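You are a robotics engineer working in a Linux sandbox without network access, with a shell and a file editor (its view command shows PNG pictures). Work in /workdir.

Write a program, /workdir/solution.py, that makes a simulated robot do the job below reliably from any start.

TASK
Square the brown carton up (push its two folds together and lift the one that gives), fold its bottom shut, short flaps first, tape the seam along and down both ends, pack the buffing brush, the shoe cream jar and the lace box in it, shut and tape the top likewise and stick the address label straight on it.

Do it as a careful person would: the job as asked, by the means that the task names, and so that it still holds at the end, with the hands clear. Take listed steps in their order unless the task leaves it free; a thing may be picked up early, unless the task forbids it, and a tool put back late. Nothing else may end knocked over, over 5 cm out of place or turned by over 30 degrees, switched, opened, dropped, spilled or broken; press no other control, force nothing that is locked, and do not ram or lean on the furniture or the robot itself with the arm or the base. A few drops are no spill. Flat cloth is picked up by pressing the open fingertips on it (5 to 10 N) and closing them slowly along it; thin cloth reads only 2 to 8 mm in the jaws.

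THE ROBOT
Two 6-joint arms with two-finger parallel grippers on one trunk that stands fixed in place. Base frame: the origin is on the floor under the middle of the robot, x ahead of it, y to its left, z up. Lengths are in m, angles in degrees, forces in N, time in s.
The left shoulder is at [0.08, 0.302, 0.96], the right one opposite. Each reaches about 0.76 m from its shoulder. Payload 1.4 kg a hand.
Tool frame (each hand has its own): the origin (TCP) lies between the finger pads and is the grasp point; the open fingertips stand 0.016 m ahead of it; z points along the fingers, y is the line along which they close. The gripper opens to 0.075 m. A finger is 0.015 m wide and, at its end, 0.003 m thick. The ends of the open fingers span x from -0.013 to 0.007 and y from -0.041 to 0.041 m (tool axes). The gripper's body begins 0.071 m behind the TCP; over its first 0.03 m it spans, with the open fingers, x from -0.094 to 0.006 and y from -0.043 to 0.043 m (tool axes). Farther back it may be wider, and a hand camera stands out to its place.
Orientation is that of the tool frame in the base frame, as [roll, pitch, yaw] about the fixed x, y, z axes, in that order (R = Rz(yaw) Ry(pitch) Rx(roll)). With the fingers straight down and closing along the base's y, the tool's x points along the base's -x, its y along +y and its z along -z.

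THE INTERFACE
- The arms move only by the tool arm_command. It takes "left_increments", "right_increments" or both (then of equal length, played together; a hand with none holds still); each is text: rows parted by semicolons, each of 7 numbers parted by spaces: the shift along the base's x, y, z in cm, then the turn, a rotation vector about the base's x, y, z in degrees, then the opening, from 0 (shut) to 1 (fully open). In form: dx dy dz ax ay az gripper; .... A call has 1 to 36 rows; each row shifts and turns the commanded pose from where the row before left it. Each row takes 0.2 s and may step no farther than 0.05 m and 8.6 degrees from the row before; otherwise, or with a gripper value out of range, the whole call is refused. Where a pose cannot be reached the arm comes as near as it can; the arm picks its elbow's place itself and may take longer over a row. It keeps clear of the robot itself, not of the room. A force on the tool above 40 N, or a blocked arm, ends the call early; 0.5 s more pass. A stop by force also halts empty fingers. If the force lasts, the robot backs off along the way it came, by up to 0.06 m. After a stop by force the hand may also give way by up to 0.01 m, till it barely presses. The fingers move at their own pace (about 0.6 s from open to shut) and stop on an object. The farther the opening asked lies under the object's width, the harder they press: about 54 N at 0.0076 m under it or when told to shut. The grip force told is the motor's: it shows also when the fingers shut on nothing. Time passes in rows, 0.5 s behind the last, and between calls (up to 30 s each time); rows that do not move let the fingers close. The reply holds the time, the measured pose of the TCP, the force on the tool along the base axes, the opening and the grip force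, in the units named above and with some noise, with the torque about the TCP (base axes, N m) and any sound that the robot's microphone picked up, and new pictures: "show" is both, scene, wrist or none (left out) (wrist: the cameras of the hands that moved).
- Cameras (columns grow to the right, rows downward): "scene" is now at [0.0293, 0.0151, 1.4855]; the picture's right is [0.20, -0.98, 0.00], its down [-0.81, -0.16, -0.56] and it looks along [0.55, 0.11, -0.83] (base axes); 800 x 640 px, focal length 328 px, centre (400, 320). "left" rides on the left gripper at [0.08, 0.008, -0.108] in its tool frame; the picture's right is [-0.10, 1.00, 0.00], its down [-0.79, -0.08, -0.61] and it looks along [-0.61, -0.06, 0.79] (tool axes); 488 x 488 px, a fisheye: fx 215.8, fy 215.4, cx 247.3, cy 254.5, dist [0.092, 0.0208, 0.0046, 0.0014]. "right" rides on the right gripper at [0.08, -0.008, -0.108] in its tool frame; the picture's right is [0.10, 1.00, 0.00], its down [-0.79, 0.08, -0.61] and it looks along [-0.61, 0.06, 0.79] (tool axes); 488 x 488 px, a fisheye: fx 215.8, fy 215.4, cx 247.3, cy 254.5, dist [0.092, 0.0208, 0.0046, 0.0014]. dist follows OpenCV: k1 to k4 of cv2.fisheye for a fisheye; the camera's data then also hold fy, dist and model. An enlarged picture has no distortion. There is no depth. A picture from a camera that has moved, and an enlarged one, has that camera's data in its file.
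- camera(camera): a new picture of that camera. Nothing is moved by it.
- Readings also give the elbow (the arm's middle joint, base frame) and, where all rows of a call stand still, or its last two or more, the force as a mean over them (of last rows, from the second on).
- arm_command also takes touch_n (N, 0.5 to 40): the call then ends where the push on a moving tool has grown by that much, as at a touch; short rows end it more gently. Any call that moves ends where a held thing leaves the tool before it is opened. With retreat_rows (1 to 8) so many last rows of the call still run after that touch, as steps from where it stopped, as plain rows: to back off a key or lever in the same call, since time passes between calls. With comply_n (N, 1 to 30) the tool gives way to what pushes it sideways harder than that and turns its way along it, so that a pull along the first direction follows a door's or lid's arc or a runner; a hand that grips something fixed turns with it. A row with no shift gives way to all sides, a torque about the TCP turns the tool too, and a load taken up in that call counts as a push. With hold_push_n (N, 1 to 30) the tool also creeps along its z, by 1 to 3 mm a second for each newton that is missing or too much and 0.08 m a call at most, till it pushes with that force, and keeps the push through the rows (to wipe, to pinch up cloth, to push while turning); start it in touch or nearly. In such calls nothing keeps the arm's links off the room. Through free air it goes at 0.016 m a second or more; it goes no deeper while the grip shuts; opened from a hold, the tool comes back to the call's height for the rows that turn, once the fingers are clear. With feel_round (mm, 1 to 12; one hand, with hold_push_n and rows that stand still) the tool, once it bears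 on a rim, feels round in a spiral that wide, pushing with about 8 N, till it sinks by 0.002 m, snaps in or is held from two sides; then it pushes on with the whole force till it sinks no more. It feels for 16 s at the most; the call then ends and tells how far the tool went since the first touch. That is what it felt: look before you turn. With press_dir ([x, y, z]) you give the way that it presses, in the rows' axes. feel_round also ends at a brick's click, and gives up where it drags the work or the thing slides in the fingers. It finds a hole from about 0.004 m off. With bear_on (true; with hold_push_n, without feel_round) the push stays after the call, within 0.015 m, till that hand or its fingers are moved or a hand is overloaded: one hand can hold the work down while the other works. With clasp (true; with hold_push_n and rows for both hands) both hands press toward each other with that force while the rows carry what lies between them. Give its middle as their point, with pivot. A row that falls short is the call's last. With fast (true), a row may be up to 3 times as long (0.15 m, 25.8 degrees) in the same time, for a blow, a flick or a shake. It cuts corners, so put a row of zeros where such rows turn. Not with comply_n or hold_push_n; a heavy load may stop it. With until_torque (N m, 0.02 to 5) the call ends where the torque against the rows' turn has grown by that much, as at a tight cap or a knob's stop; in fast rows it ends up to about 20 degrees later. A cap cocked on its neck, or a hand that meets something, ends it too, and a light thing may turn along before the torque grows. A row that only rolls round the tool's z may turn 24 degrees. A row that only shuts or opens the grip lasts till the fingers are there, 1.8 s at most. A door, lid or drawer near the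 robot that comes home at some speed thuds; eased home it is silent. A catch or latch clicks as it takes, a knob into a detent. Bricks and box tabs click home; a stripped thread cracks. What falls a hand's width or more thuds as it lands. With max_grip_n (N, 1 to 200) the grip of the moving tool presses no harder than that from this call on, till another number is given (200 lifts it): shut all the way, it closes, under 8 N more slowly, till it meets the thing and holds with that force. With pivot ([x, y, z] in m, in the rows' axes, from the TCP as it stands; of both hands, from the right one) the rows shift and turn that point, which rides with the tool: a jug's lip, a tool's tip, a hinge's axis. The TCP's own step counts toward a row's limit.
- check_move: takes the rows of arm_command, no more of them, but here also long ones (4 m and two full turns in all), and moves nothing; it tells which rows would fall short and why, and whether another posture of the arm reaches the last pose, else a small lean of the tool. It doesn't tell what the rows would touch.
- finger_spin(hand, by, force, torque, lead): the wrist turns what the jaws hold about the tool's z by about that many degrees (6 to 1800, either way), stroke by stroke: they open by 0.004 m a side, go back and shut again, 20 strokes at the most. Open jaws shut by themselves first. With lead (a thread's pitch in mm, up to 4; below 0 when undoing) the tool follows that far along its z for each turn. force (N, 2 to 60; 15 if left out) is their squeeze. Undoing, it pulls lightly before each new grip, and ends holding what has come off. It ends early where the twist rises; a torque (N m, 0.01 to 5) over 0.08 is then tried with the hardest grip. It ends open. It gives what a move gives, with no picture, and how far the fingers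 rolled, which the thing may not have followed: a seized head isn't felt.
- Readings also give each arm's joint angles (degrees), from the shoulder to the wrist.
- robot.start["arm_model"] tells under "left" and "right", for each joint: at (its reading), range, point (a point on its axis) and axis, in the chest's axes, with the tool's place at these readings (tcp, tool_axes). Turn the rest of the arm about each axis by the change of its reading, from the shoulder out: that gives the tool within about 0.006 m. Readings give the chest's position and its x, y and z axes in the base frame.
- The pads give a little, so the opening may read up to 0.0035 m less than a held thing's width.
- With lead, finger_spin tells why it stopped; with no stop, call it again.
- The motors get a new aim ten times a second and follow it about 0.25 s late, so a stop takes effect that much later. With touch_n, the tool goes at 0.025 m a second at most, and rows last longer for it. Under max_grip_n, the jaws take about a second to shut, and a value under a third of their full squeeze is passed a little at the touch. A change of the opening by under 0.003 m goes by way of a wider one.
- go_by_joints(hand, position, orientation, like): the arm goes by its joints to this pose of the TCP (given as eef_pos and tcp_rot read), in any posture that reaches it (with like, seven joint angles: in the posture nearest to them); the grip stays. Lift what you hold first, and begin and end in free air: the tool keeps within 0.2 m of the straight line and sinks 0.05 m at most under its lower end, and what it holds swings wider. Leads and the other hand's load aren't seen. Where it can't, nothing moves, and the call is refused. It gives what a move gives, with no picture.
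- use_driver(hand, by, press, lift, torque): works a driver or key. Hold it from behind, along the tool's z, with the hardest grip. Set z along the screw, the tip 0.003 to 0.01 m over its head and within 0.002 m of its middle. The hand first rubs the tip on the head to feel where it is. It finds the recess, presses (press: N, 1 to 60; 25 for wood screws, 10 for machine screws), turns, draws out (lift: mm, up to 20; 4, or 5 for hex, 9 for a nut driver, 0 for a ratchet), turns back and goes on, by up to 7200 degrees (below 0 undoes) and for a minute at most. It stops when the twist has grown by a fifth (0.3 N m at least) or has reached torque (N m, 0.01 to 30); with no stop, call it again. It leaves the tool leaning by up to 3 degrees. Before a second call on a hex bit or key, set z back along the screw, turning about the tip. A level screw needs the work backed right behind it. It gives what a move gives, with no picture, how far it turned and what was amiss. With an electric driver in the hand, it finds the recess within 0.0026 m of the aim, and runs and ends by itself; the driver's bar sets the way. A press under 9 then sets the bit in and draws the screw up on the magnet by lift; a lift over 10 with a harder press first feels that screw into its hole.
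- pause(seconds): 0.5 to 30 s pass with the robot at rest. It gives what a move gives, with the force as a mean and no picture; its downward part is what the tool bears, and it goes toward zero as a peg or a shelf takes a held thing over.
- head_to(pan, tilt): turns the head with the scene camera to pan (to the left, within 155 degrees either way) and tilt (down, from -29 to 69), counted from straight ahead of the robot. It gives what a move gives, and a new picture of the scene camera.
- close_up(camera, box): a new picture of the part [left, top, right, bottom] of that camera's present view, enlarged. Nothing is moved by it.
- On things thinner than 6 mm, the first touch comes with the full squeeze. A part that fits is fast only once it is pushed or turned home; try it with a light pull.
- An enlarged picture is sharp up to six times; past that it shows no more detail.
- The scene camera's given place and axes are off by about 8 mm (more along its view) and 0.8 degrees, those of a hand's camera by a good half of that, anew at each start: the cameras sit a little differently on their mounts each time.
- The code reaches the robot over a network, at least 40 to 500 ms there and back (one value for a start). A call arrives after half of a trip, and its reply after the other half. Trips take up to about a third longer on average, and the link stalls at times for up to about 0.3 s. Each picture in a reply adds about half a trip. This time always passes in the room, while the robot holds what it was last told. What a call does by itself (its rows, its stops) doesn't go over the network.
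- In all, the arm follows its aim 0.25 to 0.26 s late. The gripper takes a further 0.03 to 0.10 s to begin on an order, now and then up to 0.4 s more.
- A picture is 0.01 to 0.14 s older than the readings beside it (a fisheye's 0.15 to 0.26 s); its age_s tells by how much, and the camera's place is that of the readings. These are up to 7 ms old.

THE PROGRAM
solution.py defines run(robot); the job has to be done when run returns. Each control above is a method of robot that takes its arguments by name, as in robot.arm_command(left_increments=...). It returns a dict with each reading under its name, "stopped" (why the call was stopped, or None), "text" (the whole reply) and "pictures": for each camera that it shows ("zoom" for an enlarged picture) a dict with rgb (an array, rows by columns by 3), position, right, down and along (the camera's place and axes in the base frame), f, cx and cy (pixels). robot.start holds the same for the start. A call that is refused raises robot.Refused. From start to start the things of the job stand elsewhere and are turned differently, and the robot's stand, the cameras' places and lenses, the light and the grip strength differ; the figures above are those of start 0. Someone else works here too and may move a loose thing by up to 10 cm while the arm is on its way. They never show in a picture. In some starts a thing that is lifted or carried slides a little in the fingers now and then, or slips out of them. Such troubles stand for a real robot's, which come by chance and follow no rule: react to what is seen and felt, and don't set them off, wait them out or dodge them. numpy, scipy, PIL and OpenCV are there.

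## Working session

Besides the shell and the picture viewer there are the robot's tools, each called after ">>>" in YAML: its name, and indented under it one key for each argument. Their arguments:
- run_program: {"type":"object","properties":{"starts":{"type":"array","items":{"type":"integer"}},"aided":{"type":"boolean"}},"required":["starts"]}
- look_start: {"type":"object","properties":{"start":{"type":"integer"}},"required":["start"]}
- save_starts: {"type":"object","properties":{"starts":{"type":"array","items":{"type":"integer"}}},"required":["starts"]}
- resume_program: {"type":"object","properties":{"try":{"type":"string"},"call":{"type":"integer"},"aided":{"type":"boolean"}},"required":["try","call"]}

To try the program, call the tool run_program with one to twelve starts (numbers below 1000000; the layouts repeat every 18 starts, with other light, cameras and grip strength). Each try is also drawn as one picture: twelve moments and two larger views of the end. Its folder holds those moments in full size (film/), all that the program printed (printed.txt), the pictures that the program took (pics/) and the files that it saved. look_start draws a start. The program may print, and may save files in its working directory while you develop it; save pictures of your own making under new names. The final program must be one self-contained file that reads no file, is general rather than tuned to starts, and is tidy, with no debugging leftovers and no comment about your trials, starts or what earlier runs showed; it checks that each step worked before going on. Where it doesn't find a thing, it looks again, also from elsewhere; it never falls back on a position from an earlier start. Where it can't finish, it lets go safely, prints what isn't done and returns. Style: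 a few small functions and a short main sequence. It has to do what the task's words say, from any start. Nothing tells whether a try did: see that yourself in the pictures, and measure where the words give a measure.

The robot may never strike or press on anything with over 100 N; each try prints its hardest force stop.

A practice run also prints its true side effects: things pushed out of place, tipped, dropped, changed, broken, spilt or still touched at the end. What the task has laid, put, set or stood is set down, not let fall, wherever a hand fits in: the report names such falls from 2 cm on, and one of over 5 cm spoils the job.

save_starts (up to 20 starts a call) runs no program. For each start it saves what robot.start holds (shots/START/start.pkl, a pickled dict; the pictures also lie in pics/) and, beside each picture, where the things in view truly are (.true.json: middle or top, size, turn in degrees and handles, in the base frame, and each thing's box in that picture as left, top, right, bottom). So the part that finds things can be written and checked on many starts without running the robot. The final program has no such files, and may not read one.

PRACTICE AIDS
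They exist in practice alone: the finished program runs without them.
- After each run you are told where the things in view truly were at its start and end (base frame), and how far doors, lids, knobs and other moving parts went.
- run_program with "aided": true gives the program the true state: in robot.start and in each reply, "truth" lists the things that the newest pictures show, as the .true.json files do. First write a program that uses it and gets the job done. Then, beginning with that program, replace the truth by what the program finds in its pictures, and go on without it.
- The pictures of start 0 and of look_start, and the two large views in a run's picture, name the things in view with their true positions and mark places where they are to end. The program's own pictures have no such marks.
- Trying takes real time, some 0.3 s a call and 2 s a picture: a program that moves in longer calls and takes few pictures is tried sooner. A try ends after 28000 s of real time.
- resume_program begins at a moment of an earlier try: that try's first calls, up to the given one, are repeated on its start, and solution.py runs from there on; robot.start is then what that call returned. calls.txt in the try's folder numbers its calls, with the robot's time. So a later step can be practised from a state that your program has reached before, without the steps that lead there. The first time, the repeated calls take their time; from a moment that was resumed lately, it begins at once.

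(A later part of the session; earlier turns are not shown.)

>>> run_program:
  starts: [2,3,4,8,11,15,16,17,5,9,12,14]
  aided: true

```text
start 2: the program ran to its end; ended at 1067 s after 597 calls; force stops 0; side effects: none; picture: runs/093_start2/film.png
truly, at the start (base frame, m): buffing brush middle [0.327, 0.315, 0.757], turned -153.0 degrees; brown carton inside top [0.392, 0.11, 0.818], turned -90.0 degrees; shoe cream jar middle [0.339, -0.413, 0.76], turned -11.0 degrees; lace box middle [0.327, 0.425, 0.752], turned -134.0 degrees; address label middle [0.532, 0.335, 0.815], turned -90.0 degrees; brown carton back bottom flap middle [0.348, -0.04, 0.751], turned to 0.0 degrees (shut 90.0, open 0.0); brown carton back wall middle [0.437, -0.04, 0.751], turned to 178.0 degrees (shut 90.0, open 0.0); brown carton front bottom flap middle [0.348, 0.11, 0.742], turned to 0.0 degrees (shut 90.0, open 0.0); brown carton left bottom flap middle [0.352, 0.145, 0.748], turned to 0.0 degrees (shut 90.0, open 0.0); label feeder middle [0.558, 0.335, 0.777], turned -90.0 degrees; brown carton left wall middle [0.437, 0.145, 0.748], turned to 2.0 degrees (shut 90.0, open 0.0); brown carton back top flap middle [0.526, -0.04, 0.751], turned to 0.0 degrees (shut 90.0, open 0.0); brown carton left top flap middle [0.522, 0.145, 0.748], turned to 0.0 degrees (shut 90.0, open 0.0); red tape gun middle [0.461, -0.251, 0.769], turned 10.0 degrees; brown carton front top flap middle [0.526, 0.11, 0.742], turned to 0.0 degrees (shut 90.0, open 0.0)
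truly, at the end (base frame, m): brown carton middle [0.474, -0.034, 0.792], turned -45.0 degrees; buffing brush middle [0.458, -0.057, 0.764], turned 137.0 degrees; lace box middle [0.451, -0.139, 0.759], turned 138.0 degrees; address label middle [0.532, 0.335, 0.815], turned -90.0 degrees; brown carton back top flap middle [0.387, -0.121, 0.866], turned to 53.4 degrees (shut 90.0, open 0.0); brown carton back wall middle [0.366, -0.143, 0.792], turned to 90.3 degrees (shut 90.0, open 0.0); brown carton right top flap middle [0.472, -0.141, 0.841], turned to 87.4 degrees (shut 90.0, open 0.0); brown carton right wall middle [0.499, -0.168, 0.792], turned to 89.7 degrees (shut 90.0, open 0.0); label feeder middle [0.558, 0.335, 0.777], turned -90.0 degrees; red tape gun middle [0.488, -0.485, 0.769], turned -105.0 degrees; brown carton left top flap middle [0.368, -0.036, 0.838], turned to 91.9 degrees (shut 90.0, open 0.0); brown carton front top flap middle [0.453, -0.055, 0.867], turned to 51.9 degrees (shut 90.0, open 0.0); brown carton right bottom flap middle [0.472, -0.141, 0.745], turned to 89.7 degrees (shut 90.0, open 0.0); brown carton left wall middle [0.34, -0.009, 0.792], turned to 89.7 degrees (shut 90.0, open 0.0); brown carton left bottom flap middle [0.368, -0.036, 0.745], turned to 89.7 degrees (shut 90.0, open 0.0); brown carton front bottom flap middle [0.447, -0.061, 0.742], turned to 90.0 degrees (shut 90.0, open 0.0)
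truly, parts that move: brown carton back bottom flap turns from 90 (shut) to 0 (open) degrees: 0 at the start, -1.5 to 90.4 on the way, 90.1 at the end; brown carton back wall turns from 90 (shut) to 0 (open) degrees: 178 at the start, 45 to 178 on the way, 90.3 at the end; brown carton front bottom flap turns from 90 (shut) to 0 (open) degrees: 0 at the start, -1.2 to 90.5 on the way, 90 at the end; brown carton left bottom flap turns from 90 (shut) to 0 (open) degrees: 0 at the start, 0 to 142.8 on the way, 89.7 at the end; brown carton left wall turns from 90 (shut) to 0 (open) degrees: 2 at the start, 2 to 135 on the way, 89.7 at the end; brown carton back top flap turns from 90 (shut) to 0 (open) degrees: 0 at the start, -1.6 to 90.6 on the way, 53.4 at the end; brown carton left top flap turns from 90 (shut) to 0 (open) degrees: 0 at the start, 0 to 151.6 on the way, 91.9 at the end; brown carton front top flap turns from 90 (shut) to 0 (open) degrees: 0 at the start, 0 to 89.8 on the way, 51.9 at the end
Trouble: stopped in row 5 (left hand): the held thing left the tool; the commanded pose is now the measured one.
Trouble: the roller has left its way.
Trouble: a pose was out of reach.
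Trouble: a pose was out of reach.
Trouble: a pose was out of reach.
GAVE UP 24 tape the top

start 3: the program ran to its end; ended at 888 s after 553 calls; force stops 0; side effects: none; picture: runs/093_start3/film.png
truly, at the start (base frame, m): buffing brush middle [0.427, 0.298, 0.757], turned -14.0 degrees; brown carton inside top [0.431, 0.074, 0.818], turned -109.0 degrees; shoe cream jar middle [0.548, -0.392, 0.76], turned -154.0 degrees; lace box middle [0.481, 0.458, 0.752], turned 92.0 degrees; address label middle [0.567, 0.34, 0.815], turned -97.0 degrees; brown carton back bottom flap middle [0.341, -0.054, 0.751], turned to 0.0 degrees (shut 90.0, open 0.0); brown carton right bottom flap middle [0.334, -0.089, 0.744], turned to -0.0 degrees (shut 90.0, open 0.0); brown carton back wall middle [0.425, -0.082, 0.751], turned to 178.0 degrees (shut 90.0, open 0.0); brown carton front bottom flap middle [0.389, 0.088, 0.742], turned to 0.0 degrees (shut 90.0, open 0.0); brown carton left bottom flap middle [0.404, 0.12, 0.748], turned to 0.0 degrees (shut 90.0, open 0.0); brown carton back top flap middle [0.509, -0.111, 0.751], turned to 0.0 degrees (shut 90.0, open 0.0); brown carton left wall middle [0.484, 0.093, 0.748], turned to 2.0 degrees (shut 90.0, open 0.0); brown carton front top flap middle [0.557, 0.031, 0.742], turned to 0.0 degrees (shut 90.0, open 0.0); brown carton left top flap middle [0.565, 0.066, 0.748], turned to 0.0 degrees (shut 90.0, open 0.0); red tape gun middle [0.545, -0.228, 0.769], turned 6.0 degrees
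truly, at the end (base frame, m): brown carton middle [0.39, -0.067, 0.742], turned -93.0 degrees; buffing brush middle [0.396, 0.371, 0.757], turned -13.0 degrees; brown carton inside top [0.346, -0.065, 0.818], turned -93.0 degrees; shoe cream jar middle [0.39, -0.395, 0.761], turned -158.0 degrees; lace box middle [0.481, 0.458, 0.752], turned 92.0 degrees; address label middle [0.567, 0.34, 0.815], turned -97.0 degrees; brown carton right wall middle [0.385, -0.178, 0.819], turned to 90.2 degrees (shut 90.0, open 0.0); brown carton right bottom flap middle [0.34, -0.138, 0.818], turned to 89.9 degrees (shut 90.0, open 0.0); brown carton right top flap middle [0.47, -0.181, 0.818], turned to 1.3 degrees (shut 90.0, open 0.0); brown carton back wall middle [0.39, -0.066, 0.895], turned to 89.8 degrees (shut 90.0, open 0.0); brown carton back bottom flap middle [0.34, -0.064, 0.857], turned to 90.1 degrees (shut 90.0, open 0.0); brown carton back top flap middle [0.479, -0.07, 0.894], turned to 1.5 degrees (shut 90.0, open 0.0); red tape gun middle [0.498, -0.478, 0.769], turned -105.0 degrees; brown carton front bottom flap middle [0.34, -0.065, 0.78], turned to 90.2 degrees (shut 90.0, open 0.0); brown carton left wall middle [0.395, 0.045, 0.819], turned to 90.2 degrees (shut 90.0, open 0.0); brown carton left bottom flap middle [0.347, 0.009, 0.819], turned to 89.9 degrees (shut 90.0, open 0.0)
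truly, parts that move: brown carton back bottom flap turns from 90 (shut) to 0 (open) degrees: 0 at the start, -1.5 to 90.5 on the way, 90.1 at the end; brown carton right bottom flap turns from 90 (shut) to 0 (open) degrees: -0 at the start, -0 to 149.9 on the way, 89.9 at the end; brown carton back wall turns from 90 (shut) to 0 (open) degrees: 178 at the start, 45 to 178 on the way, 89.8 at the end; brown carton front bottom flap turns from 90 (shut) to 0 (open) degrees: 0 at the start, -1.5 to 90.5 on the way, 90.2 at the end; brown carton left bottom flap turns from 90 (shut) to 0 (open) degrees: 0 at the start, 0 to 138.9 on the way, 89.9 at the end; brown carton back top flap turns from 90 (shut) to 0 (open) degrees: 0 at the start, -1.7 to 2.2 on the way, 1.5 at the end; brown carton left wall turns from 90 (shut) to 0 (open) degrees: 2 at the start, 2 to 135 on the way, 90.2 at the end; brown carton front top flap turns from 90 (shut) to 0 (open) degrees: 0 at the start, -0.2 to 5.4 on the way, 5.2 at the end
Trouble: stopped in row 5 (left hand): the held thing left the tool; the commanded pose is now the measured one.
Trouble: the carton has not turned.
Trouble: stopped in row 6 (left hand): the arm was blocked (hand on something outside); the commanded pose is now the measured one.
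Trouble: the left arm cannot reach so far.
Trouble: the left arm cannot reach so far.
Trouble: the left arm cannot reach so far.
GAVE UP 16 pack the buffing brush

start 4: the program ran to its end; ended at 1232 s after 673 calls; force stops 0; side effects: none; picture: runs/093_start4/film.png
truly, at the start (base frame, m): brown carton middle [0.387, 0.11, 0.742], turned -90.0 degrees; buffing brush middle [0.293, 0.289, 0.757], turned -177.0 degrees; brown carton inside top [0.342, 0.11, 0.818], turned -90.0 degrees; shoe cream jar middle [0.416, -0.402, 0.76], turned 123.0 degrees; lace box middle [0.308, 0.471, 0.752], turned 125.0 degrees; address label middle [0.482, 0.335, 0.815], turned -90.0 degrees; brown carton back bottom flap middle [0.298, -0.04, 0.751], turned to 0.0 degrees (shut 90.0, open 0.0); label feeder middle [0.508, 0.335, 0.777], turned -90.0 degrees; brown carton back wall middle [0.387, -0.04, 0.751], turned to 178.0 degrees (shut 90.0, open 0.0); brown carton front bottom flap middle [0.298, 0.11, 0.742], turned to 0.0 degrees (shut 90.0, open 0.0); brown carton left bottom flap middle [0.302, 0.145, 0.748], turned to 0.0 degrees (shut 90.0, open 0.0); brown carton left wall middle [0.387, 0.145, 0.748], turned to 2.0 degrees (shut 90.0, open 0.0); brown carton back top flap middle [0.476, -0.04, 0.751], turned to 0.0 degrees (shut 90.0, open 0.0); brown carton left top flap middle [0.472, 0.145, 0.748], turned to 0.0 degrees (shut 90.0, open 0.0); brown carton front top flap middle [0.476, 0.11, 0.742], turned to 0.0 degrees (shut 90.0, open 0.0); red tape gun middle [0.411, -0.251, 0.769], turned 10.0 degrees
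truly, at the end (base frame, m): brown carton middle [0.445, -0.019, 0.792], turned -93.0 degrees; lace box middle [0.35, -0.073, 0.759], turned 86.0 degrees; address label middle [0.327, -0.008, 0.845], turned 177.0 degrees; red tape gun middle [0.417, -0.253, 0.769], turned 10.0 degrees; brown carton right wall middle [0.361, -0.126, 0.792], turned to 89.6 degrees (shut 90.0, open 0.0); brown carton right top flap middle [0.364, -0.088, 0.839], turned to 90.0 degrees (shut 90.0, open 0.0); label feeder middle [0.508, 0.335, 0.777], turned -90.0 degrees; brown carton left wall middle [0.374, 0.097, 0.792], turned to 89.6 degrees (shut 90.0, open 0.0); brown carton left top flap middle [0.372, 0.059, 0.838], turned to 91.4 degrees (shut 90.0, open 0.0); brown carton back top flap middle [0.329, -0.013, 0.843], turned to 90.3 degrees (shut 90.0, open 0.0); brown carton front top flap middle [0.407, -0.016, 0.843], turned to 90.3 degrees (shut 90.0, open 0.0); brown carton back wall middle [0.291, -0.011, 0.792], turned to 90.4 degrees (shut 90.0, open 0.0)
truly, parts that move: brown carton back bottom flap turns from 90 (shut) to 0 (open) degrees: 0 at the start, -1.5 to 90.3 on the way, 90.1 at the end; brown carton back wall turns from 90 (shut) to 0 (open) degrees: 178 at the start, 45 to 178 on the way, 90.4 at the end; brown carton front bottom flap turns from 90 (shut) to 0 (open) degrees: 0 at the start, -0.9 to 90.4 on the way, 90 at the end; brown carton left bottom flap turns from 90 (shut) to 0 (open) degrees: 0 at the start, 0 to 148 on the way, 89.7 at the end; brown carton left wall turns from 90 (shut) to 0 (open) degrees: 2 at the start, 2 to 135 on the way, 89.6 at the end; brown carton back top flap turns from 90 (shut) to 0 (open) degrees: 0 at the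 start, -1 to 90.6 on the way, 90.3 at the end; brown carton left top flap turns from 90 (shut) to 0 (open) degrees: 0 at the start, -1.5 to 151.2 on the way, 91.4 at the end; brown carton front top flap turns from 90 (shut) to 0 (open) degrees: 0 at the start, -0.5 to 90.5 on the way, 90.3 at the end
DONE

start 8: the program ran to its end; ended at 1330 s after 703 calls; force stops 0; side effects: none; picture: runs/093_start8/film.png
truly, at the start (base frame, m): buffing brush middle [0.358, 0.298, 0.757], turned 106.0 degrees; brown carton inside top [0.442, 0.11, 0.818], turned -90.0 degrees; shoe cream jar middle [0.493, -0.442, 0.76], turned 90.0 degrees; lace box middle [0.368, 0.456, 0.752], turned -25.0 degrees; address label middle [0.582, 0.335, 0.815], turned -90.0 degrees; brown carton back bottom flap middle [0.398, -0.04, 0.751], turned to 0.0 degrees (shut 90.0, open 0.0); brown carton left bottom flap middle [0.402, 0.145, 0.748], turned to 0.0 degrees (shut 90.0, open 0.0); brown carton back wall middle [0.487, -0.04, 0.751], turned to 178.0 degrees (shut 90.0, open 0.0); brown carton front bottom flap middle [0.398, 0.11, 0.742], turned to 0.0 degrees (shut 90.0, open 0.0); brown carton left wall middle [0.487, 0.145, 0.748], turned to 2.0 degrees (shut 90.0, open 0.0); label feeder middle [0.608, 0.335, 0.777], turned -90.0 degrees; brown carton left top flap middle [0.572, 0.145, 0.748], turned to 0.0 degrees (shut 90.0, open 0.0); brown carton back top flap middle [0.576, -0.04, 0.751], turned to 0.0 degrees (shut 90.0, open 0.0); red tape gun middle [0.511, -0.251, 0.769], turned 10.0 degrees; brown carton front top flap middle [0.576, 0.11, 0.742], turned to 0.0 degrees (shut 90.0, open 0.0)
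truly, at the end (base frame, m): brown carton middle [0.477, -0.016, 0.792], turned -92.0 degrees; lace box middle [0.388, -0.07, 0.759], turned -92.0 degrees; address label middle [0.359, -0.011, 0.845], turned 178.0 degrees; brown carton right wall middle [0.396, -0.125, 0.792], turned to 89.5 degrees (shut 90.0, open 0.0); brown carton right top flap middle [0.397, -0.087, 0.839], turned to 90.0 degrees (shut 90.0, open 0.0); brown carton left wall middle [0.404, 0.098, 0.792], turned to 89.5 degrees (shut 90.0, open 0.0); brown carton left top flap middle [0.403, 0.06, 0.838], turned to 91.0 degrees (shut 90.0, open 0.0); red tape gun middle [0.511, -0.251, 0.769], turned 10.0 degrees; brown carton back top flap middle [0.361, -0.013, 0.843], turned to 90.3 degrees (shut 90.0, open 0.0); label feeder middle [0.608, 0.335, 0.777], turned -90.0 degrees; brown carton back wall middle [0.323, -0.011, 0.792], turned to 90.5 degrees (shut 90.0, open 0.0); brown carton front top flap middle [0.439, -0.014, 0.843], turned to 90.3 degrees (shut 90.0, open 0.0); brown carton back bottom flap middle [0.361, -0.013, 0.742], turned to 90.0 degrees (shut 90.0, open 0.0); brown carton front bottom flap middle [0.439, -0.014, 0.742], turned to 90.0 degrees (shut 90.0, open 0.0)
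truly, parts that move: brown carton back bottom flap turns from 90 (shut) to 0 (open) degrees: 0 at the start, -1.5 to 90.4 on the way, 90 at the end; brown carton left bottom flap turns from 90 (shut) to 0 (open) degrees: 0 at the start, 0 to 148.1 on the way, 89.7 at the end; brown carton back wall turns from 90 (shut) to 0 (open) degrees: 178 at the start, 45 to 178 on the way, 90.5 at the end; brown carton front bottom flap turns from 90 (shut) to 0 (open) degrees: 0 at the start, -0.9 to 90.5 on the way, 90 at the end; brown carton left wall turns from 90 (shut) to 0 (open) degrees: 2 at the start, 2 to 135 on the way, 89.5 at the end; brown carton left top flap turns from 90 (shut) to 0 (open) degrees: 0 at the start, 0 to 150 on the way, 91 at the end; brown carton back top flap turns from 90 (shut) to 0 (open) degrees: 0 at the start, -1.5 to 90.7 on the way, 90.3 at the end; brown carton front top flap turns from 90 (shut) to 0 (open) degrees: 0 at the start, -0.3 to 90.6 on the way, 90.3 at the end
DONE

start 11: the program ran to its end; ended at 1233 s after 708 calls; force stops 1, the hardest at 40 N; side effects: none; picture: runs/093_start11/film.png
truly, at the start (base frame, m): brown carton middle [0.387, 0.01, 0.742], turned -90.0 degrees; buffing brush middle [0.362, 0.168, 0.757], turned -159.0 degrees; brown carton inside top [0.342, 0.01, 0.818], turned -90.0 degrees; shoe cream jar middle [0.352, -0.515, 0.76], turned 86.0 degrees; lace box middle [0.29, 0.372, 0.752], turned 67.0 degrees; address label middle [0.482, 0.235, 0.815], turned -90.0 degrees; brown carton back bottom flap middle [0.298, -0.14, 0.751], turned to 0.0 degrees (shut 90.0, open 0.0); brown carton back wall middle [0.387, -0.14, 0.751], turned to 178.0 degrees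 (shut 90.0, open 0.0); brown carton front bottom flap middle [0.298, 0.01, 0.742], turned to 0.0 degrees (shut 90.0, open 0.0); brown carton left bottom flap middle [0.302, 0.045, 0.748], turned to 0.0 degrees (shut 90.0, open 0.0); brown carton back top flap middle [0.476, -0.14, 0.751], turned to 0.0 degrees (shut 90.0, open 0.0); brown carton left wall middle [0.387, 0.045, 0.748], turned to 2.0 degrees (shut 90.0, open 0.0); label feeder middle [0.508, 0.235, 0.777], turned -90.0 degrees; brown carton front top flap middle [0.476, 0.01, 0.742], turned to 0.0 degrees (shut 90.0, open 0.0); brown carton left top flap middle [0.472, 0.045, 0.748], turned to 0.0 degrees (shut 90.0, open 0.0); red tape gun middle [0.411, -0.351, 0.769], turned 10.0 degrees
truly, at the end (base frame, m): brown carton middle [0.441, -0.054, 0.792], turned -94.0 degrees; lace box middle [0.345, -0.11, 0.759], turned -93.0 degrees; address label middle [0.322, -0.044, 0.845], turned 177.0 degrees; red tape gun middle [0.416, -0.353, 0.769], turned 8.0 degrees; brown carton right top flap middle [0.359, -0.123, 0.839], turned to 90.0 degrees (shut 90.0, open 0.0); brown carton right wall middle [0.357, -0.161, 0.792], turned to 89.5 degrees (shut 90.0, open 0.0); label feeder middle [0.508, 0.235, 0.777], turned -90.0 degrees; brown carton back top flap middle [0.325, -0.047, 0.843], turned to 90.2 degrees (shut 90.0, open 0.0); brown carton front top flap middle [0.402, -0.051, 0.843], turned to 90.3 degrees (shut 90.0, open 0.0); brown carton left wall middle [0.371, 0.063, 0.792], turned to 89.5 degrees (shut 90.0, open 0.0); brown carton back wall middle [0.287, -0.045, 0.792], turned to 90.5 degrees (shut 90.0, open 0.0); brown carton left top flap middle [0.369, 0.024, 0.839], turned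 to 90.8 degrees (shut 90.0, open 0.0)
truly, parts that move: brown carton back bottom flap turns from 90 (shut) to 0 (open) degrees: 0 at the start, -1.5 to 90.3 on the way, 90.1 at the end; brown carton back wall turns from 90 (shut) to 0 (open) degrees: 178 at the start, 45 to 178 on the way, 90.5 at the end; brown carton front bottom flap turns from 90 (shut) to 0 (open) degrees: 0 at the start, -1.5 to 90.4 on the way, 90 at the end; brown carton left bottom flap turns from 90 (shut) to 0 (open) degrees: 0 at the start, 0 to 145.2 on the way, 89.7 at the end; brown carton back top flap turns from 90 (shut) to 0 (open) degrees: 0 at the start, -5.5 to 90.5 on the way, 90.2 at the end; brown carton left wall turns from 90 (shut) to 0 (open) degrees: 2 at the start, 2 to 135 on the way, 89.5 at the end; brown carton front top flap turns from 90 (shut) to 0 (open) degrees: 0 at the start, -0.3 to 90.5 on the way, 90.3 at the end; brown carton left top flap turns from 90 (shut) to 0 (open) degrees: 0 at the start, 0 to 149.8 on the way, 90.8 at the end
Trouble: stopped in row 17 (left hand): the force on the tool passed its limit at 40 N (the readings are from after the stop); the commanded pose is now the measured one.
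Trouble: a pose was out of reach.
DONE

start 15: the program ran to its end; ended at 1373 s after 733 calls; force stops 0; side effects: none; picture: runs/093_start15/film.png
truly, at the start (base frame, m): brown carton middle [0.463, 0.07, 0.742], turned -26.0 degrees; buffing brush middle [0.447, 0.332, 0.757], turned 1.0 degrees; brown carton inside top [0.444, 0.03, 0.818], turned -26.0 degrees; shoe cream jar middle [0.499, -0.302, 0.76], turned 28.0 degrees; lace box middle [0.495, 0.421, 0.752], turned -110.0 degrees; address label middle [0.639, 0.336, 0.815], turned -112.0 degrees; brown carton left bottom flap middle [0.395, 0.009, 0.748], turned to 0.0 degrees (shut 90.0, open 0.0); brown carton front bottom flap middle [0.425, -0.01, 0.742], turned to 0.0 degrees (shut 90.0, open 0.0); brown carton left wall middle [0.431, 0.086, 0.748], turned to 2.0 degrees (shut 90.0, open 0.0); red tape gun middle [0.5, -0.176, 0.769], turned 4.0 degrees; brown carton back bottom flap middle [0.56, -0.074, 0.751], turned to 0.0 degrees (shut 90.0, open 0.0); brown carton left top flap middle [0.468, 0.162, 0.748], turned to 0.0 degrees (shut 90.0, open 0.0); brown carton front top flap middle [0.501, 0.151, 0.742], turned to 0.0 degrees (shut 90.0, open 0.0); brown carton back wall middle [0.598, 0.006, 0.751], turned to 178.0 degrees (shut 90.0, open 0.0); brown carton back top flap middle [0.637, 0.086, 0.751], turned to 0.0 degrees (shut 90.0, open 0.0)
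truly, at the end (base frame, m): brown carton middle [0.481, 0.062, 0.792], turned -91.0 degrees; lace box middle [0.391, 0.003, 0.759], turned 90.0 degrees; address label middle [0.364, 0.07, 0.845], turned 179.0 degrees; brown carton left top flap middle [0.406, 0.136, 0.838], turned to 92.0 degrees (shut 90.0, open 0.0); brown carton left wall middle [0.406, 0.174, 0.792], turned to 89.6 degrees (shut 90.0, open 0.0); brown carton back top flap middle [0.366, 0.063, 0.843], turned to 90.2 degrees (shut 90.0, open 0.0); brown carton back wall middle [0.327, 0.063, 0.792], turned to 90.4 degrees (shut 90.0, open 0.0); brown carton front top flap middle [0.443, 0.062, 0.843], turned to 90.3 degrees (shut 90.0, open 0.0); red tape gun middle [0.504, -0.178, 0.769], turned 4.0 degrees; brown carton right wall middle [0.402, -0.049, 0.792], turned to 89.6 degrees (shut 90.0, open 0.0); brown carton right top flap middle [0.403, -0.011, 0.839], turned to 90.0 degrees (shut 90.0, open 0.0); label feeder middle [0.663, 0.326, 0.777], turned -112.0 degrees
truly, parts that move: brown carton left bottom flap turns from 90 (shut) to 0 (open) degrees: 0 at the start, 0 to 147.7 on the way, 89.7 at the end; brown carton front bottom flap turns from 90 (shut) to 0 (open) degrees: 0 at the start, -1.3 to 90.4 on the way, 90 at the end; brown carton left wall turns from 90 (shut) to 0 (open) degrees: 2 at the start, 2 to 135 on the way, 89.6 at the end; brown carton back bottom flap turns from 90 (shut) to 0 (open) degrees: 0 at the start, -1.5 to 90.4 on the way, 90 at the end; brown carton left top flap turns from 90 (shut) to 0 (open) degrees: 0 at the start, -1.5 to 151.7 on the way, 92 at the end; brown carton front top flap turns from 90 (shut) to 0 (open) degrees: 0 at the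 start, -0.2 to 90.5 on the way, 90.3 at the end; brown carton back wall turns from 90 (shut) to 0 (open) degrees: 178 at the start, 45 to 178 on the way, 90.4 at the end; brown carton back top flap turns from 90 (shut) to 0 (open) degrees: 0 at the start, -0.9 to 90.6 on the way, 90.2 at the end
DONE

start 16: the program ran to its end; ended at 1334 s after 696 calls; force stops 0; side effects: none; picture: runs/093_start16/film.png
truly, at the start (base frame, m): brown carton middle [0.477, 0.005, 0.742], turned -89.0 degrees; buffing brush middle [0.403, 0.205, 0.757], turned -44.0 degrees; brown carton inside top [0.432, 0.004, 0.818], turned -89.0 degrees; shoe cream jar middle [0.326, -0.48, 0.76], turned -180.0 degrees; lace box middle [0.409, 0.343, 0.752], turned -25.0 degrees; address label middle [0.574, 0.214, 0.815], turned -77.0 degrees; brown carton back bottom flap middle [0.391, -0.147, 0.751], turned to 0.0 degrees (shut 90.0, open 0.0); brown carton front bottom flap middle [0.388, 0.003, 0.742], turned to 0.0 degrees (shut 90.0, open 0.0); brown carton back wall middle [0.48, -0.145, 0.751], turned to 178.0 degrees (shut 90.0, open 0.0); brown carton left bottom flap middle [0.391, 0.038, 0.748], turned to 0.0 degrees (shut 90.0, open 0.0); red tape gun middle [0.439, -0.327, 0.769], turned 10.0 degrees; brown carton left wall middle [0.476, 0.04, 0.748], turned to 2.0 degrees (shut 90.0, open 0.0); brown carton back top flap middle [0.568, -0.144, 0.751], turned to 0.0 degrees (shut 90.0, open 0.0); brown carton front top flap middle [0.566, 0.006, 0.742], turned to 0.0 degrees (shut 90.0, open 0.0); brown carton left top flap middle [0.561, 0.041, 0.748], turned to 0.0 degrees (shut 90.0, open 0.0); leaflet middle [0.744, -0.145, 0.873],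 turned -93.0 degrees
truly, at the end (base frame, m): brown carton middle [0.445, -0.052, 0.792], turned -94.0 degrees; lace box middle [0.353, -0.108, 0.759], turned -95.0 degrees; address label middle [0.33, -0.043, 0.845], turned 176.0 degrees; brown carton right wall middle [0.36, -0.158, 0.792], turned to 89.5 degrees (shut 90.0, open 0.0); brown carton right top flap middle [0.363, -0.12, 0.839], turned to 90.0 degrees (shut 90.0, open 0.0); red tape gun middle [0.442, -0.329, 0.769], turned 10.0 degrees; brown carton back top flap middle [0.329, -0.044, 0.843], turned to 90.2 degrees (shut 90.0, open 0.0); brown carton front top flap middle [0.407, -0.049, 0.843], turned to 90.3 degrees (shut 90.0, open 0.0); brown carton left wall middle [0.376, 0.065, 0.792], turned to 89.5 degrees (shut 90.0, open 0.0); brown carton back wall middle [0.291, -0.042, 0.792], turned to 90.5 degrees (shut 90.0, open 0.0); brown carton left top flap middle [0.374, 0.027, 0.839], turned to 90.2 degrees (shut 90.0, open 0.0); brown carton back bottom flap middle [0.329, -0.044, 0.742], turned to 90.0 degrees (shut 90.0, open 0.0); brown carton front bottom flap middle [0.407, -0.049, 0.742], turned to 90.0 degrees (shut 90.0, open 0.0); label feeder middle [0.599, 0.22, 0.777], turned -77.0 degrees
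truly, parts that move: brown carton back bottom flap turns from 90 (shut) to 0 (open) degrees: 0 at the start, -1.5 to 90.3 on the way, 90 at the end; brown carton front bottom flap turns from 90 (shut) to 0 (open) degrees: 0 at the start, -0.9 to 90.4 on the way, 90 at the end; brown carton back wall turns from 90 (shut) to 0 (open) degrees: 178 at the start, 45 to 178 on the way, 90.5 at the end; brown carton left bottom flap turns from 90 (shut) to 0 (open) degrees: 0 at the start, 0 to 144 on the way, 89.7 at the end; brown carton left wall turns from 90 (shut) to 0 (open) degrees: 2 at the start, 2 to 135 on the way, 89.5 at the end; brown carton back top flap turns from 90 (shut) to 0 (open) degrees: 0 at the start, -0.9 to 90.6 on the way, 90.2 at the end; brown carton front top flap turns from 90 (shut) to 0 (open) degrees: 0 at the start, -0.3 to 90.5 on the way, 90.3 at the end; brown carton left top flap turns from 90 (shut) to 0 (open) degrees: 0 at the start, -0.3 to 148.9 on the way, 90.2 at the end
DONE

start 17: the program ran to its end; ended at 1318 s after 724 calls; force stops 0; side effects: none; picture: runs/093_start17/film.png
truly, at the start (base frame, m): brown carton middle [0.386, 0.05, 0.742], turned -85.0 degrees; buffing brush middle [0.378, 0.246, 0.757], turned -26.0 degrees; brown carton inside top [0.342, 0.046, 0.818], turned -85.0 degrees; shoe cream jar middle [0.493, -0.418, 0.76], turned -149.0 degrees; lace box middle [0.432, 0.375, 0.752], turned 83.0 degrees; address label middle [0.54, 0.295, 0.815], turned -59.0 degrees; brown carton back bottom flap middle [0.312, -0.108, 0.751], turned to 0.0 degrees (shut 90.0, open 0.0); brown carton front bottom flap middle [0.298, 0.042, 0.742], turned to 0.0 degrees (shut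 90.0, open 0.0); brown carton left bottom flap middle [0.298, 0.077, 0.748], turned to 0.0 degrees (shut 90.0, open 0.0); brown carton left wall middle [0.383, 0.085, 0.748], turned to 2.0 degrees (shut 90.0, open 0.0); brown carton back wall middle [0.4, -0.099, 0.751], turned to 178.0 degrees (shut 90.0, open 0.0); brown carton left top flap middle [0.467, 0.093, 0.748], turned to 0.0 degrees (shut 90.0, open 0.0); brown carton front top flap middle [0.475, 0.059, 0.742], turned to 0.0 degrees (shut 90.0, open 0.0); brown carton back top flap middle [0.489, -0.091, 0.751], turned to 0.0 degrees (shut 90.0, open 0.0); label feeder middle [0.562, 0.309, 0.777], turned -59.0 degrees; red tape gun middle [0.428, -0.276, 0.769], turned 9.0 degrees
truly, at the end (base frame, m): brown carton middle [0.443, -0.046, 0.792], turned -94.0 degrees; lace box middle [0.352, -0.103, 0.759], turned -92.0 degrees; address label middle [0.327, -0.036, 0.846], turned 173.0 degrees; red tape gun middle [0.426, -0.28, 0.769], turned 8.0 degrees; brown carton right wall middle [0.359, -0.153, 0.792], turned to 89.6 degrees (shut 90.0, open 0.0); brown carton right top flap middle [0.361, -0.115, 0.839], turned to 89.9 degrees (shut 90.0, open 0.0); brown carton back top flap middle [0.328, -0.039, 0.843], turned to 90.1 degrees (shut 90.0, open 0.0); brown carton left wall middle [0.375, 0.07, 0.792], turned to 89.6 degrees (shut 90.0, open 0.0); label feeder middle [0.562, 0.309, 0.777], turned -60.0 degrees; brown carton front top flap middle [0.405, -0.044, 0.843], turned to 90.2 degrees (shut 90.0, open 0.0); brown carton left top flap middle [0.372, 0.032, 0.838], turned to 91.2 degrees (shut 90.0, open 0.0); brown carton back wall middle [0.29, -0.036, 0.792], turned to 90.4 degrees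 (shut 90.0, open 0.0)
truly, parts that move: brown carton back bottom flap turns from 90 (shut) to 0 (open) degrees: 0 at the start, -1.5 to 90.3 on the way, 90 at the end; brown carton front bottom flap turns from 90 (shut) to 0 (open) degrees: 0 at the start, -1.2 to 90.4 on the way, 90 at the end; brown carton left bottom flap turns from 90 (shut) to 0 (open) degrees: 0 at the start, 0 to 146 on the way, 89.7 at the end; brown carton left wall turns from 90 (shut) to 0 (open) degrees: 2 at the start, 2 to 135 on the way, 89.6 at the end; brown carton back wall turns from 90 (shut) to 0 (open) degrees: 178 at the start, 45 to 178 on the way, 90.4 at the end; brown carton left top flap turns from 90 (shut) to 0 (open) degrees: 0 at the start, -1.5 to 150.5 on the way, 91.2 at the end; brown carton front top flap turns from 90 (shut) to 0 (open) degrees: 0 at the start, -0.5 to 90.4 on the way, 90.2 at the end; brown carton back top flap turns from 90 (shut) to 0 (open) degrees: 0 at the start, -1.7 to 90.4 on the way, 90.1 at the end
DONE

start 5: the program ran to its end; ended at 1371 s after 727 calls; force stops 1, the hardest at 40 N; side effects: none; picture: runs/093_start5/film.png
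truly, at the start (base frame, m): brown carton middle [0.505, 0.037, 0.742], turned -103.0 degrees; buffing brush middle [0.428, 0.237, 0.757], turned -156.0 degrees; brown carton inside top [0.462, 0.047, 0.818], turned -103.0 degrees; shoe cream jar middle [0.427, -0.47, 0.76], turned -97.0 degrees; lace box middle [0.468, 0.376, 0.752], turned 17.0 degrees; address label middle [0.579, 0.255, 0.815], turned -95.0 degrees; brown carton back bottom flap middle [0.384, -0.088, 0.751], turned to 0.0 degrees (shut 90.0, open 0.0); brown carton right bottom flap middle [0.38, -0.123, 0.744], turned to -0.0 degrees (shut 90.0, open 0.0); brown carton back wall middle [0.47, -0.109, 0.751], turned to 178.0 degrees (shut 90.0, open 0.0); brown carton front bottom flap middle [0.419, 0.057, 0.742], turned to 0.0 degrees (shut 90.0, open 0.0); brown carton left bottom flap middle [0.431, 0.091, 0.748], turned to 0.0 degrees (shut 90.0, open 0.0); brown carton back top flap middle [0.557, -0.13, 0.751], turned to 0.0 degrees (shut 90.0, open 0.0); brown carton left wall middle [0.513, 0.071, 0.748], turned to 2.0 degrees (shut 90.0, open 0.0); brown carton front top flap middle [0.592, 0.016, 0.742], turned to 0.0 degrees (shut 90.0, open 0.0); brown carton left top flap middle [0.596, 0.051, 0.748], turned to 0.0 degrees (shut 90.0, open 0.0); red tape gun middle [0.609, -0.294, 0.769], turned 2.0 degrees
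truly, at the end (base frame, m): brown carton middle [0.524, -0.05, 0.792], turned -93.0 degrees; lace box middle [0.433, -0.105, 0.759], turned -94.0 degrees; address label middle [0.406, -0.045, 0.845], turned 177.0 degrees; brown carton right wall middle [0.441, -0.158, 0.792], turned to 89.5 degrees (shut 90.0, open 0.0); brown carton right top flap middle [0.443, -0.12, 0.838], turned to 91.1 degrees (shut 90.0, open 0.0); brown carton back top flap middle [0.409, -0.045, 0.843], turned to 90.3 degrees (shut 90.0, open 0.0); brown carton back wall middle [0.371, -0.043, 0.792], turned to 90.5 degrees (shut 90.0, open 0.0); brown carton left wall middle [0.453, 0.065, 0.792], turned to 89.5 degrees (shut 90.0, open 0.0); brown carton front top flap middle [0.486, -0.048, 0.843], turned to 90.4 degrees (shut 90.0, open 0.0); brown carton left top flap middle [0.452, 0.027, 0.837], turned to 93.4 degrees (shut 90.0, open 0.0); label feeder middle [0.605, 0.253, 0.777], turned -95.0 degrees; red tape gun middle [0.607, -0.297, 0.769], turned 1.0 degrees; brown carton front bottom flap middle [0.486, -0.048, 0.742], turned to 90.0 degrees (shut 90.0, open 0.0)
truly, parts that move: brown carton back bottom flap turns from 90 (shut) to 0 (open) degrees: 0 at the start, -1.5 to 90.3 on the way, 90.1 at the end; brown carton right bottom flap turns from 90 (shut) to 0 (open) degrees: -0 at the start, -0 to 143.2 on the way, 89.7 at the end; brown carton back wall turns from 90 (shut) to 0 (open) degrees: 178 at the start, 45 to 178 on the way, 90.5 at the end; brown carton front bottom flap turns from 90 (shut) to 0 (open) degrees: 0 at the start, -0.8 to 90.4 on the way, 90 at the end; brown carton left bottom flap turns from 90 (shut) to 0 (open) degrees: 0 at the start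, 0 to 146 on the way, 89.7 at the end; brown carton back top flap turns from 90 (shut) to 0 (open) degrees: 0 at the start, -1.5 to 90.8 on the way, 90.3 at the end; brown carton left wall turns from 90 (shut) to 0 (open) degrees: 2 at the start, 2 to 135.1 on the way, 89.5 at the end; brown carton front top flap turns from 90 (shut) to 0 (open) degrees: 0 at the start, -0.1 to 90.8 on the way, 90.4 at the end
Trouble: stopped in row 14 (right hand): the force on the tool passed its limit at 40 N (the readings are from after the stop); the commanded pose is now the measured one.
Trouble: the carton has not come along.
DONE

start 9: the program ran to its end; ended at 1297 s after 704 calls; force stops 0; side effects: none; picture: runs/093_start9/film.png
truly, at the start (base frame, m): brown carton middle [0.437, 0.01, 0.742], turned -90.0 degrees; buffing brush middle [0.319, 0.203, 0.757], turned 94.0 degrees; brown carton inside top [0.392, 0.01, 0.818], turned -90.0 degrees; shoe cream jar middle [0.343, -0.495, 0.76], turned -158.0 degrees; lace box middle [0.373, 0.331, 0.752], turned 157.0 degrees; address label middle [0.532, 0.235, 0.815], turned -90.0 degrees; brown carton back bottom flap middle [0.348, -0.14, 0.751], turned to 0.0 degrees (shut 90.0, open 0.0); brown carton back wall middle [0.437, -0.14, 0.751], turned to 178.0 degrees (shut 90.0, open 0.0); brown carton left bottom flap middle [0.352, 0.045, 0.748], turned to 0.0 degrees (shut 90.0, open 0.0); brown carton front bottom flap middle [0.348, 0.01, 0.742], turned to 0.0 degrees (shut 90.0, open 0.0); brown carton left wall middle [0.437, 0.045, 0.748], turned to 2.0 degrees (shut 90.0, open 0.0); label feeder middle [0.558, 0.235, 0.777], turned -90.0 degrees; brown carton back top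 flap middle [0.526, -0.14, 0.751], turned to 0.0 degrees (shut 90.0, open 0.0); brown carton left top flap middle [0.522, 0.045, 0.748], turned to 0.0 degrees (shut 90.0, open 0.0); red tape gun middle [0.461, -0.351, 0.769], turned 10.0 degrees; brown carton front top flap middle [0.526, 0.01, 0.742], turned to 0.0 degrees (shut 90.0, open 0.0)
truly, at the end (base frame, m): brown carton middle [0.448, -0.047, 0.792], turned -94.0 degrees; lace box middle [0.355, -0.104, 0.759], turned 88.0 degrees; address label middle [0.332, -0.037, 0.845], turned 176.0 degrees; brown carton right wall middle [0.363, -0.156, 0.792], turned to 87.7 degrees (shut 90.0, open 0.0); brown carton right top flap middle [0.365, -0.118, 0.838], turned to 92.1 degrees (shut 90.0, open 0.0); red tape gun middle [0.462, -0.352, 0.769], turned 10.0 degrees; brown carton back top flap middle [0.332, -0.045, 0.843], turned to 90.1 degrees (shut 90.0, open 0.0); brown carton front top flap middle [0.41, -0.044, 0.843], turned to 90.2 degrees (shut 90.0, open 0.0); brown carton left wall middle [0.378, 0.067, 0.792], turned to 87.7 degrees (shut 90.0, open 0.0); brown carton back wall middle [0.294, -0.042, 0.792], turned to 92.3 degrees (shut 90.0, open 0.0); label feeder middle [0.558, 0.235, 0.777], turned -90.0 degrees; brown carton left top flap middle [0.377, 0.029, 0.838], turned to 91.2 degrees (shut 90.0, open 0.0); brown carton back bottom flap middle [0.332, -0.045, 0.742], turned to 90.0 degrees (shut 90.0, open 0.0); brown carton front bottom flap middle [0.41, -0.044, 0.742], turned to 90.0 degrees (shut 90.0, open 0.0)
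truly, parts that move: brown carton back bottom flap turns from 90 (shut) to 0 (open) degrees: 0 at the start, -1.5 to 90.3 on the way, 90 at the end; brown carton back wall turns from 90 (shut) to 0 (open) degrees: 178 at the start, 45 to 178 on the way, 92.3 at the end; brown carton left bottom flap turns from 90 (shut) to 0 (open) degrees: 0 at the start, 0 to 144.4 on the way, 89.7 at the end; brown carton front bottom flap turns from 90 (shut) to 0 (open) degrees: 0 at the start, -0.8 to 90.4 on the way, 90 at the end; brown carton left wall turns from 90 (shut) to 0 (open) degrees: 2 at the start, 2 to 135 on the way, 87.7 at the end; brown carton back top flap turns from 90 (shut) to 0 (open) degrees: 0 at the start, -1.3 to 90.4 on the way, 90.1 at the end; brown carton left top flap turns from 90 (shut) to 0 (open) degrees: 0 at the start, -1.5 to 150.7 on the way, 91.2 at the end; brown carton front top flap turns from 90 (shut) to 0 (open) degrees: 0 at the start, 0 to 90.4 on the way, 90.2 at the end
Trouble: the tape gun has slipped out.
DONE

start 12: the program ran to its end; ended at 1310 s after 707 calls; force stops 0; side effects: none; picture: runs/093_start12/film.png
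truly, at the start (base frame, m): brown carton middle [0.387, 0.06, 0.742], turned -90.0 degrees; buffing brush middle [0.393, 0.254, 0.757], turned 100.0 degrees; brown carton inside top [0.342, 0.06, 0.818], turned -90.0 degrees; shoe cream jar middle [0.425, -0.432, 0.76], turned 83.0 degrees; lace box middle [0.283, 0.348, 0.752], turned 100.0 degrees; address label middle [0.482, 0.285, 0.815], turned -90.0 degrees; brown carton back bottom flap middle [0.298, -0.09, 0.751], turned to 0.0 degrees (shut 90.0, open 0.0); label feeder middle [0.508, 0.285, 0.777], turned -90.0 degrees; brown carton back wall middle [0.387, -0.09, 0.751], turned to 178.0 degrees (shut 90.0, open 0.0); brown carton front bottom flap middle [0.298, 0.06, 0.742], turned to 0.0 degrees (shut 90.0, open 0.0); brown carton left bottom flap middle [0.302, 0.095, 0.748], turned to 0.0 degrees (shut 90.0, open 0.0); brown carton left wall middle [0.387, 0.095, 0.748], turned to 2.0 degrees (shut 90.0, open 0.0); brown carton back top flap middle [0.476, -0.09, 0.751], turned to 0.0 degrees (shut 90.0, open 0.0); brown carton left top flap middle [0.472, 0.095, 0.748], turned to 0.0 degrees (shut 90.0, open 0.0); brown carton front top flap middle [0.476, 0.06, 0.742], turned to 0.0 degrees (shut 90.0, open 0.0); red tape gun middle [0.411, -0.301, 0.769], turned 10.0 degrees
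truly, at the end (base frame, m): brown carton middle [0.439, -0.051, 0.792], turned -93.0 degrees; lace box middle [0.346, -0.107, 0.759], turned 90.0 degrees; address label middle [0.323, -0.041, 0.846], turned 177.0 degrees; red tape gun middle [0.415, -0.304, 0.769], turned 9.0 degrees; brown carton right wall middle [0.356, -0.159, 0.792], turned to 89.0 degrees (shut 90.0, open 0.0); brown carton right top flap middle [0.358, -0.121, 0.838], turned to 91.4 degrees (shut 90.0, open 0.0); label feeder middle [0.508, 0.285, 0.777], turned -90.0 degrees; brown carton back top flap middle [0.324, -0.047, 0.843], turned to 90.3 degrees (shut 90.0, open 0.0); brown carton front top flap middle [0.401, -0.049, 0.843], turned to 90.4 degrees (shut 90.0, open 0.0); brown carton left wall middle [0.368, 0.064, 0.792], turned to 89.0 degrees (shut 90.0, open 0.0); brown carton back wall middle [0.285, -0.045, 0.792], turned to 91.0 degrees (shut 90.0, open 0.0); brown carton left top flap middle [0.367, 0.026, 0.837], turned to 92.6 degrees (shut 90.0, open 0.0)
truly, parts that move: brown carton back bottom flap turns from 90 (shut) to 0 (open) degrees: 0 at the start, -1.5 to 90.4 on the way, 90.1 at the end; brown carton back wall turns from 90 (shut) to 0 (open) degrees: 178 at the start, 45 to 178 on the way, 91 at the end; brown carton front bottom flap turns from 90 (shut) to 0 (open) degrees: 0 at the start, -1.5 to 90.4 on the way, 90 at the end; brown carton left bottom flap turns from 90 (shut) to 0 (open) degrees: 0 at the start, 0 to 140.8 on the way, 89.7 at the end; brown carton left wall turns from 90 (shut) to 0 (open) degrees: 2 at the start, 2 to 135 on the way, 89 at the end; brown carton back top flap turns from 90 (shut) to 0 (open) degrees: 0 at the start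, -1.6 to 90.7 on the way, 90.3 at the end; brown carton left top flap turns from 90 (shut) to 0 (open) degrees: 0 at the start, -1.2 to 152.5 on the way, 92.6 at the end; brown carton front top flap turns from 90 (shut) to 0 (open) degrees: 0 at the start, -0.4 to 90.5 on the way, 90.4 at the end
DONE

start 14: the program ran to its end; ended at 1563 s after 802 calls; force stops 0; side effects: none; picture: runs/093_start14/film.png
truly, at the start (base frame, m): buffing brush middle [0.392, 0.166, 0.757], turned -3.0 degrees; brown carton inside top [0.372, -0.023, 0.818], turned -85.0 degrees; shoe cream jar middle [0.402, -0.534, 0.76], turned -166.0 degrees; lace box middle [0.396, 0.291, 0.752], turned 132.0 degrees; address label middle [0.518, 0.237, 0.815], turned -98.0 degrees; brown carton back bottom flap middle [0.341, -0.176, 0.751], turned to 0.0 degrees (shut 90.0, open 0.0); brown carton front bottom flap middle [0.328, -0.027, 0.742], turned to 0.0 degrees (shut 90.0, open 0.0); brown carton left bottom flap middle [0.329, 0.009, 0.748], turned to 0.0 degrees (shut 90.0, open 0.0); brown carton back wall middle [0.429, -0.169, 0.751], turned to 178.0 degrees (shut 90.0, open 0.0); brown carton left wall middle [0.413, 0.016, 0.748], turned to 2.0 degrees (shut 90.0, open 0.0); brown carton back top flap middle [0.518, -0.161, 0.751], turned to 0.0 degrees (shut 90.0, open 0.0); brown carton front top flap middle [0.505, -0.012, 0.742], turned to 0.0 degrees (shut 90.0, open 0.0); brown carton left top flap middle [0.498, 0.023, 0.748], turned to 0.0 degrees (shut 90.0, open 0.0); label feeder middle [0.543, 0.233, 0.777], turned -98.0 degrees; red tape gun middle [0.556, -0.381, 0.769], turned 8.0 degrees; leaflet middle [0.736, -0.05, 0.873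], turned -89.0 degrees
truly, at the end (base frame, m): brown carton middle [0.474, -0.053, 0.792], turned -94.0 degrees; lace box middle [0.381, -0.11, 0.759], turned 88.0 degrees; address label middle [0.361, -0.034, 0.845], turned 177.0 degrees; brown carton right top flap middle [0.393, -0.122, 0.839], turned to 89.9 degrees (shut 90.0, open 0.0); brown carton right wall middle [0.39, -0.16, 0.792], turned to 89.5 degrees (shut 90.0, open 0.0); label feeder middle [0.543, 0.233, 0.777], turned -98.0 degrees; brown carton back top flap middle [0.359, -0.046, 0.843], turned to 90.1 degrees (shut 90.0, open 0.0); brown carton left wall middle [0.405, 0.063, 0.792], turned to 89.5 degrees (shut 90.0, open 0.0); brown carton left top flap middle [0.403, 0.025, 0.838], turned to 91.4 degrees (shut 90.0, open 0.0); brown carton front top flap middle [0.436, -0.05, 0.843], turned to 90.2 degrees (shut 90.0, open 0.0); brown carton back wall middle [0.321, -0.044, 0.792], turned to 90.5 degrees (shut 90.0, open 0.0); red tape gun middle [0.572, -0.389, 0.769], turned 6.0 degrees; brown carton back bottom flap middle [0.359, -0.046, 0.742], turned to 90.0 degrees (shut 90.0, open 0.0); brown carton front bottom flap middle [0.436, -0.05, 0.742], turned to 90.0 degrees (shut 90.0, open 0.0)
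truly, parts that move: brown carton back bottom flap turns from 90 (shut) to 0 (open) degrees: 0 at the start, -1.5 to 90.3 on the way, 90 at the end; brown carton front bottom flap turns from 90 (shut) to 0 (open) degrees: 0 at the start, -1.5 to 90.4 on the way, 90 at the end; brown carton left bottom flap turns from 90 (shut) to 0 (open) degrees: 0 at the start, 0 to 145.6 on the way, 89.7 at the end; brown carton back wall turns from 90 (shut) to 0 (open) degrees: 178 at the start, 45 to 178 on the way, 90.5 at the end; brown carton left wall turns from 90 (shut) to 0 (open) degrees: 2 at the start, 2 to 135 on the way, 89.5 at the end; brown carton back top flap turns from 90 (shut) to 0 (open) degrees: 0 at the start, -0.7 to 90.5 on the way, 90.1 at the end; brown carton front top flap turns from 90 (shut) to 0 (open) degrees: 0 at the start, -0.4 to 90.5 on the way, 90.2 at the end; brown carton left top flap turns from 90 (shut) to 0 (open) degrees: 0 at the start, -1.1 to 150.8 on the way, 91.4 at the end
Trouble: the tape gun is not where it was put.
Trouble: the tape gun has slipped out.
DONE
```

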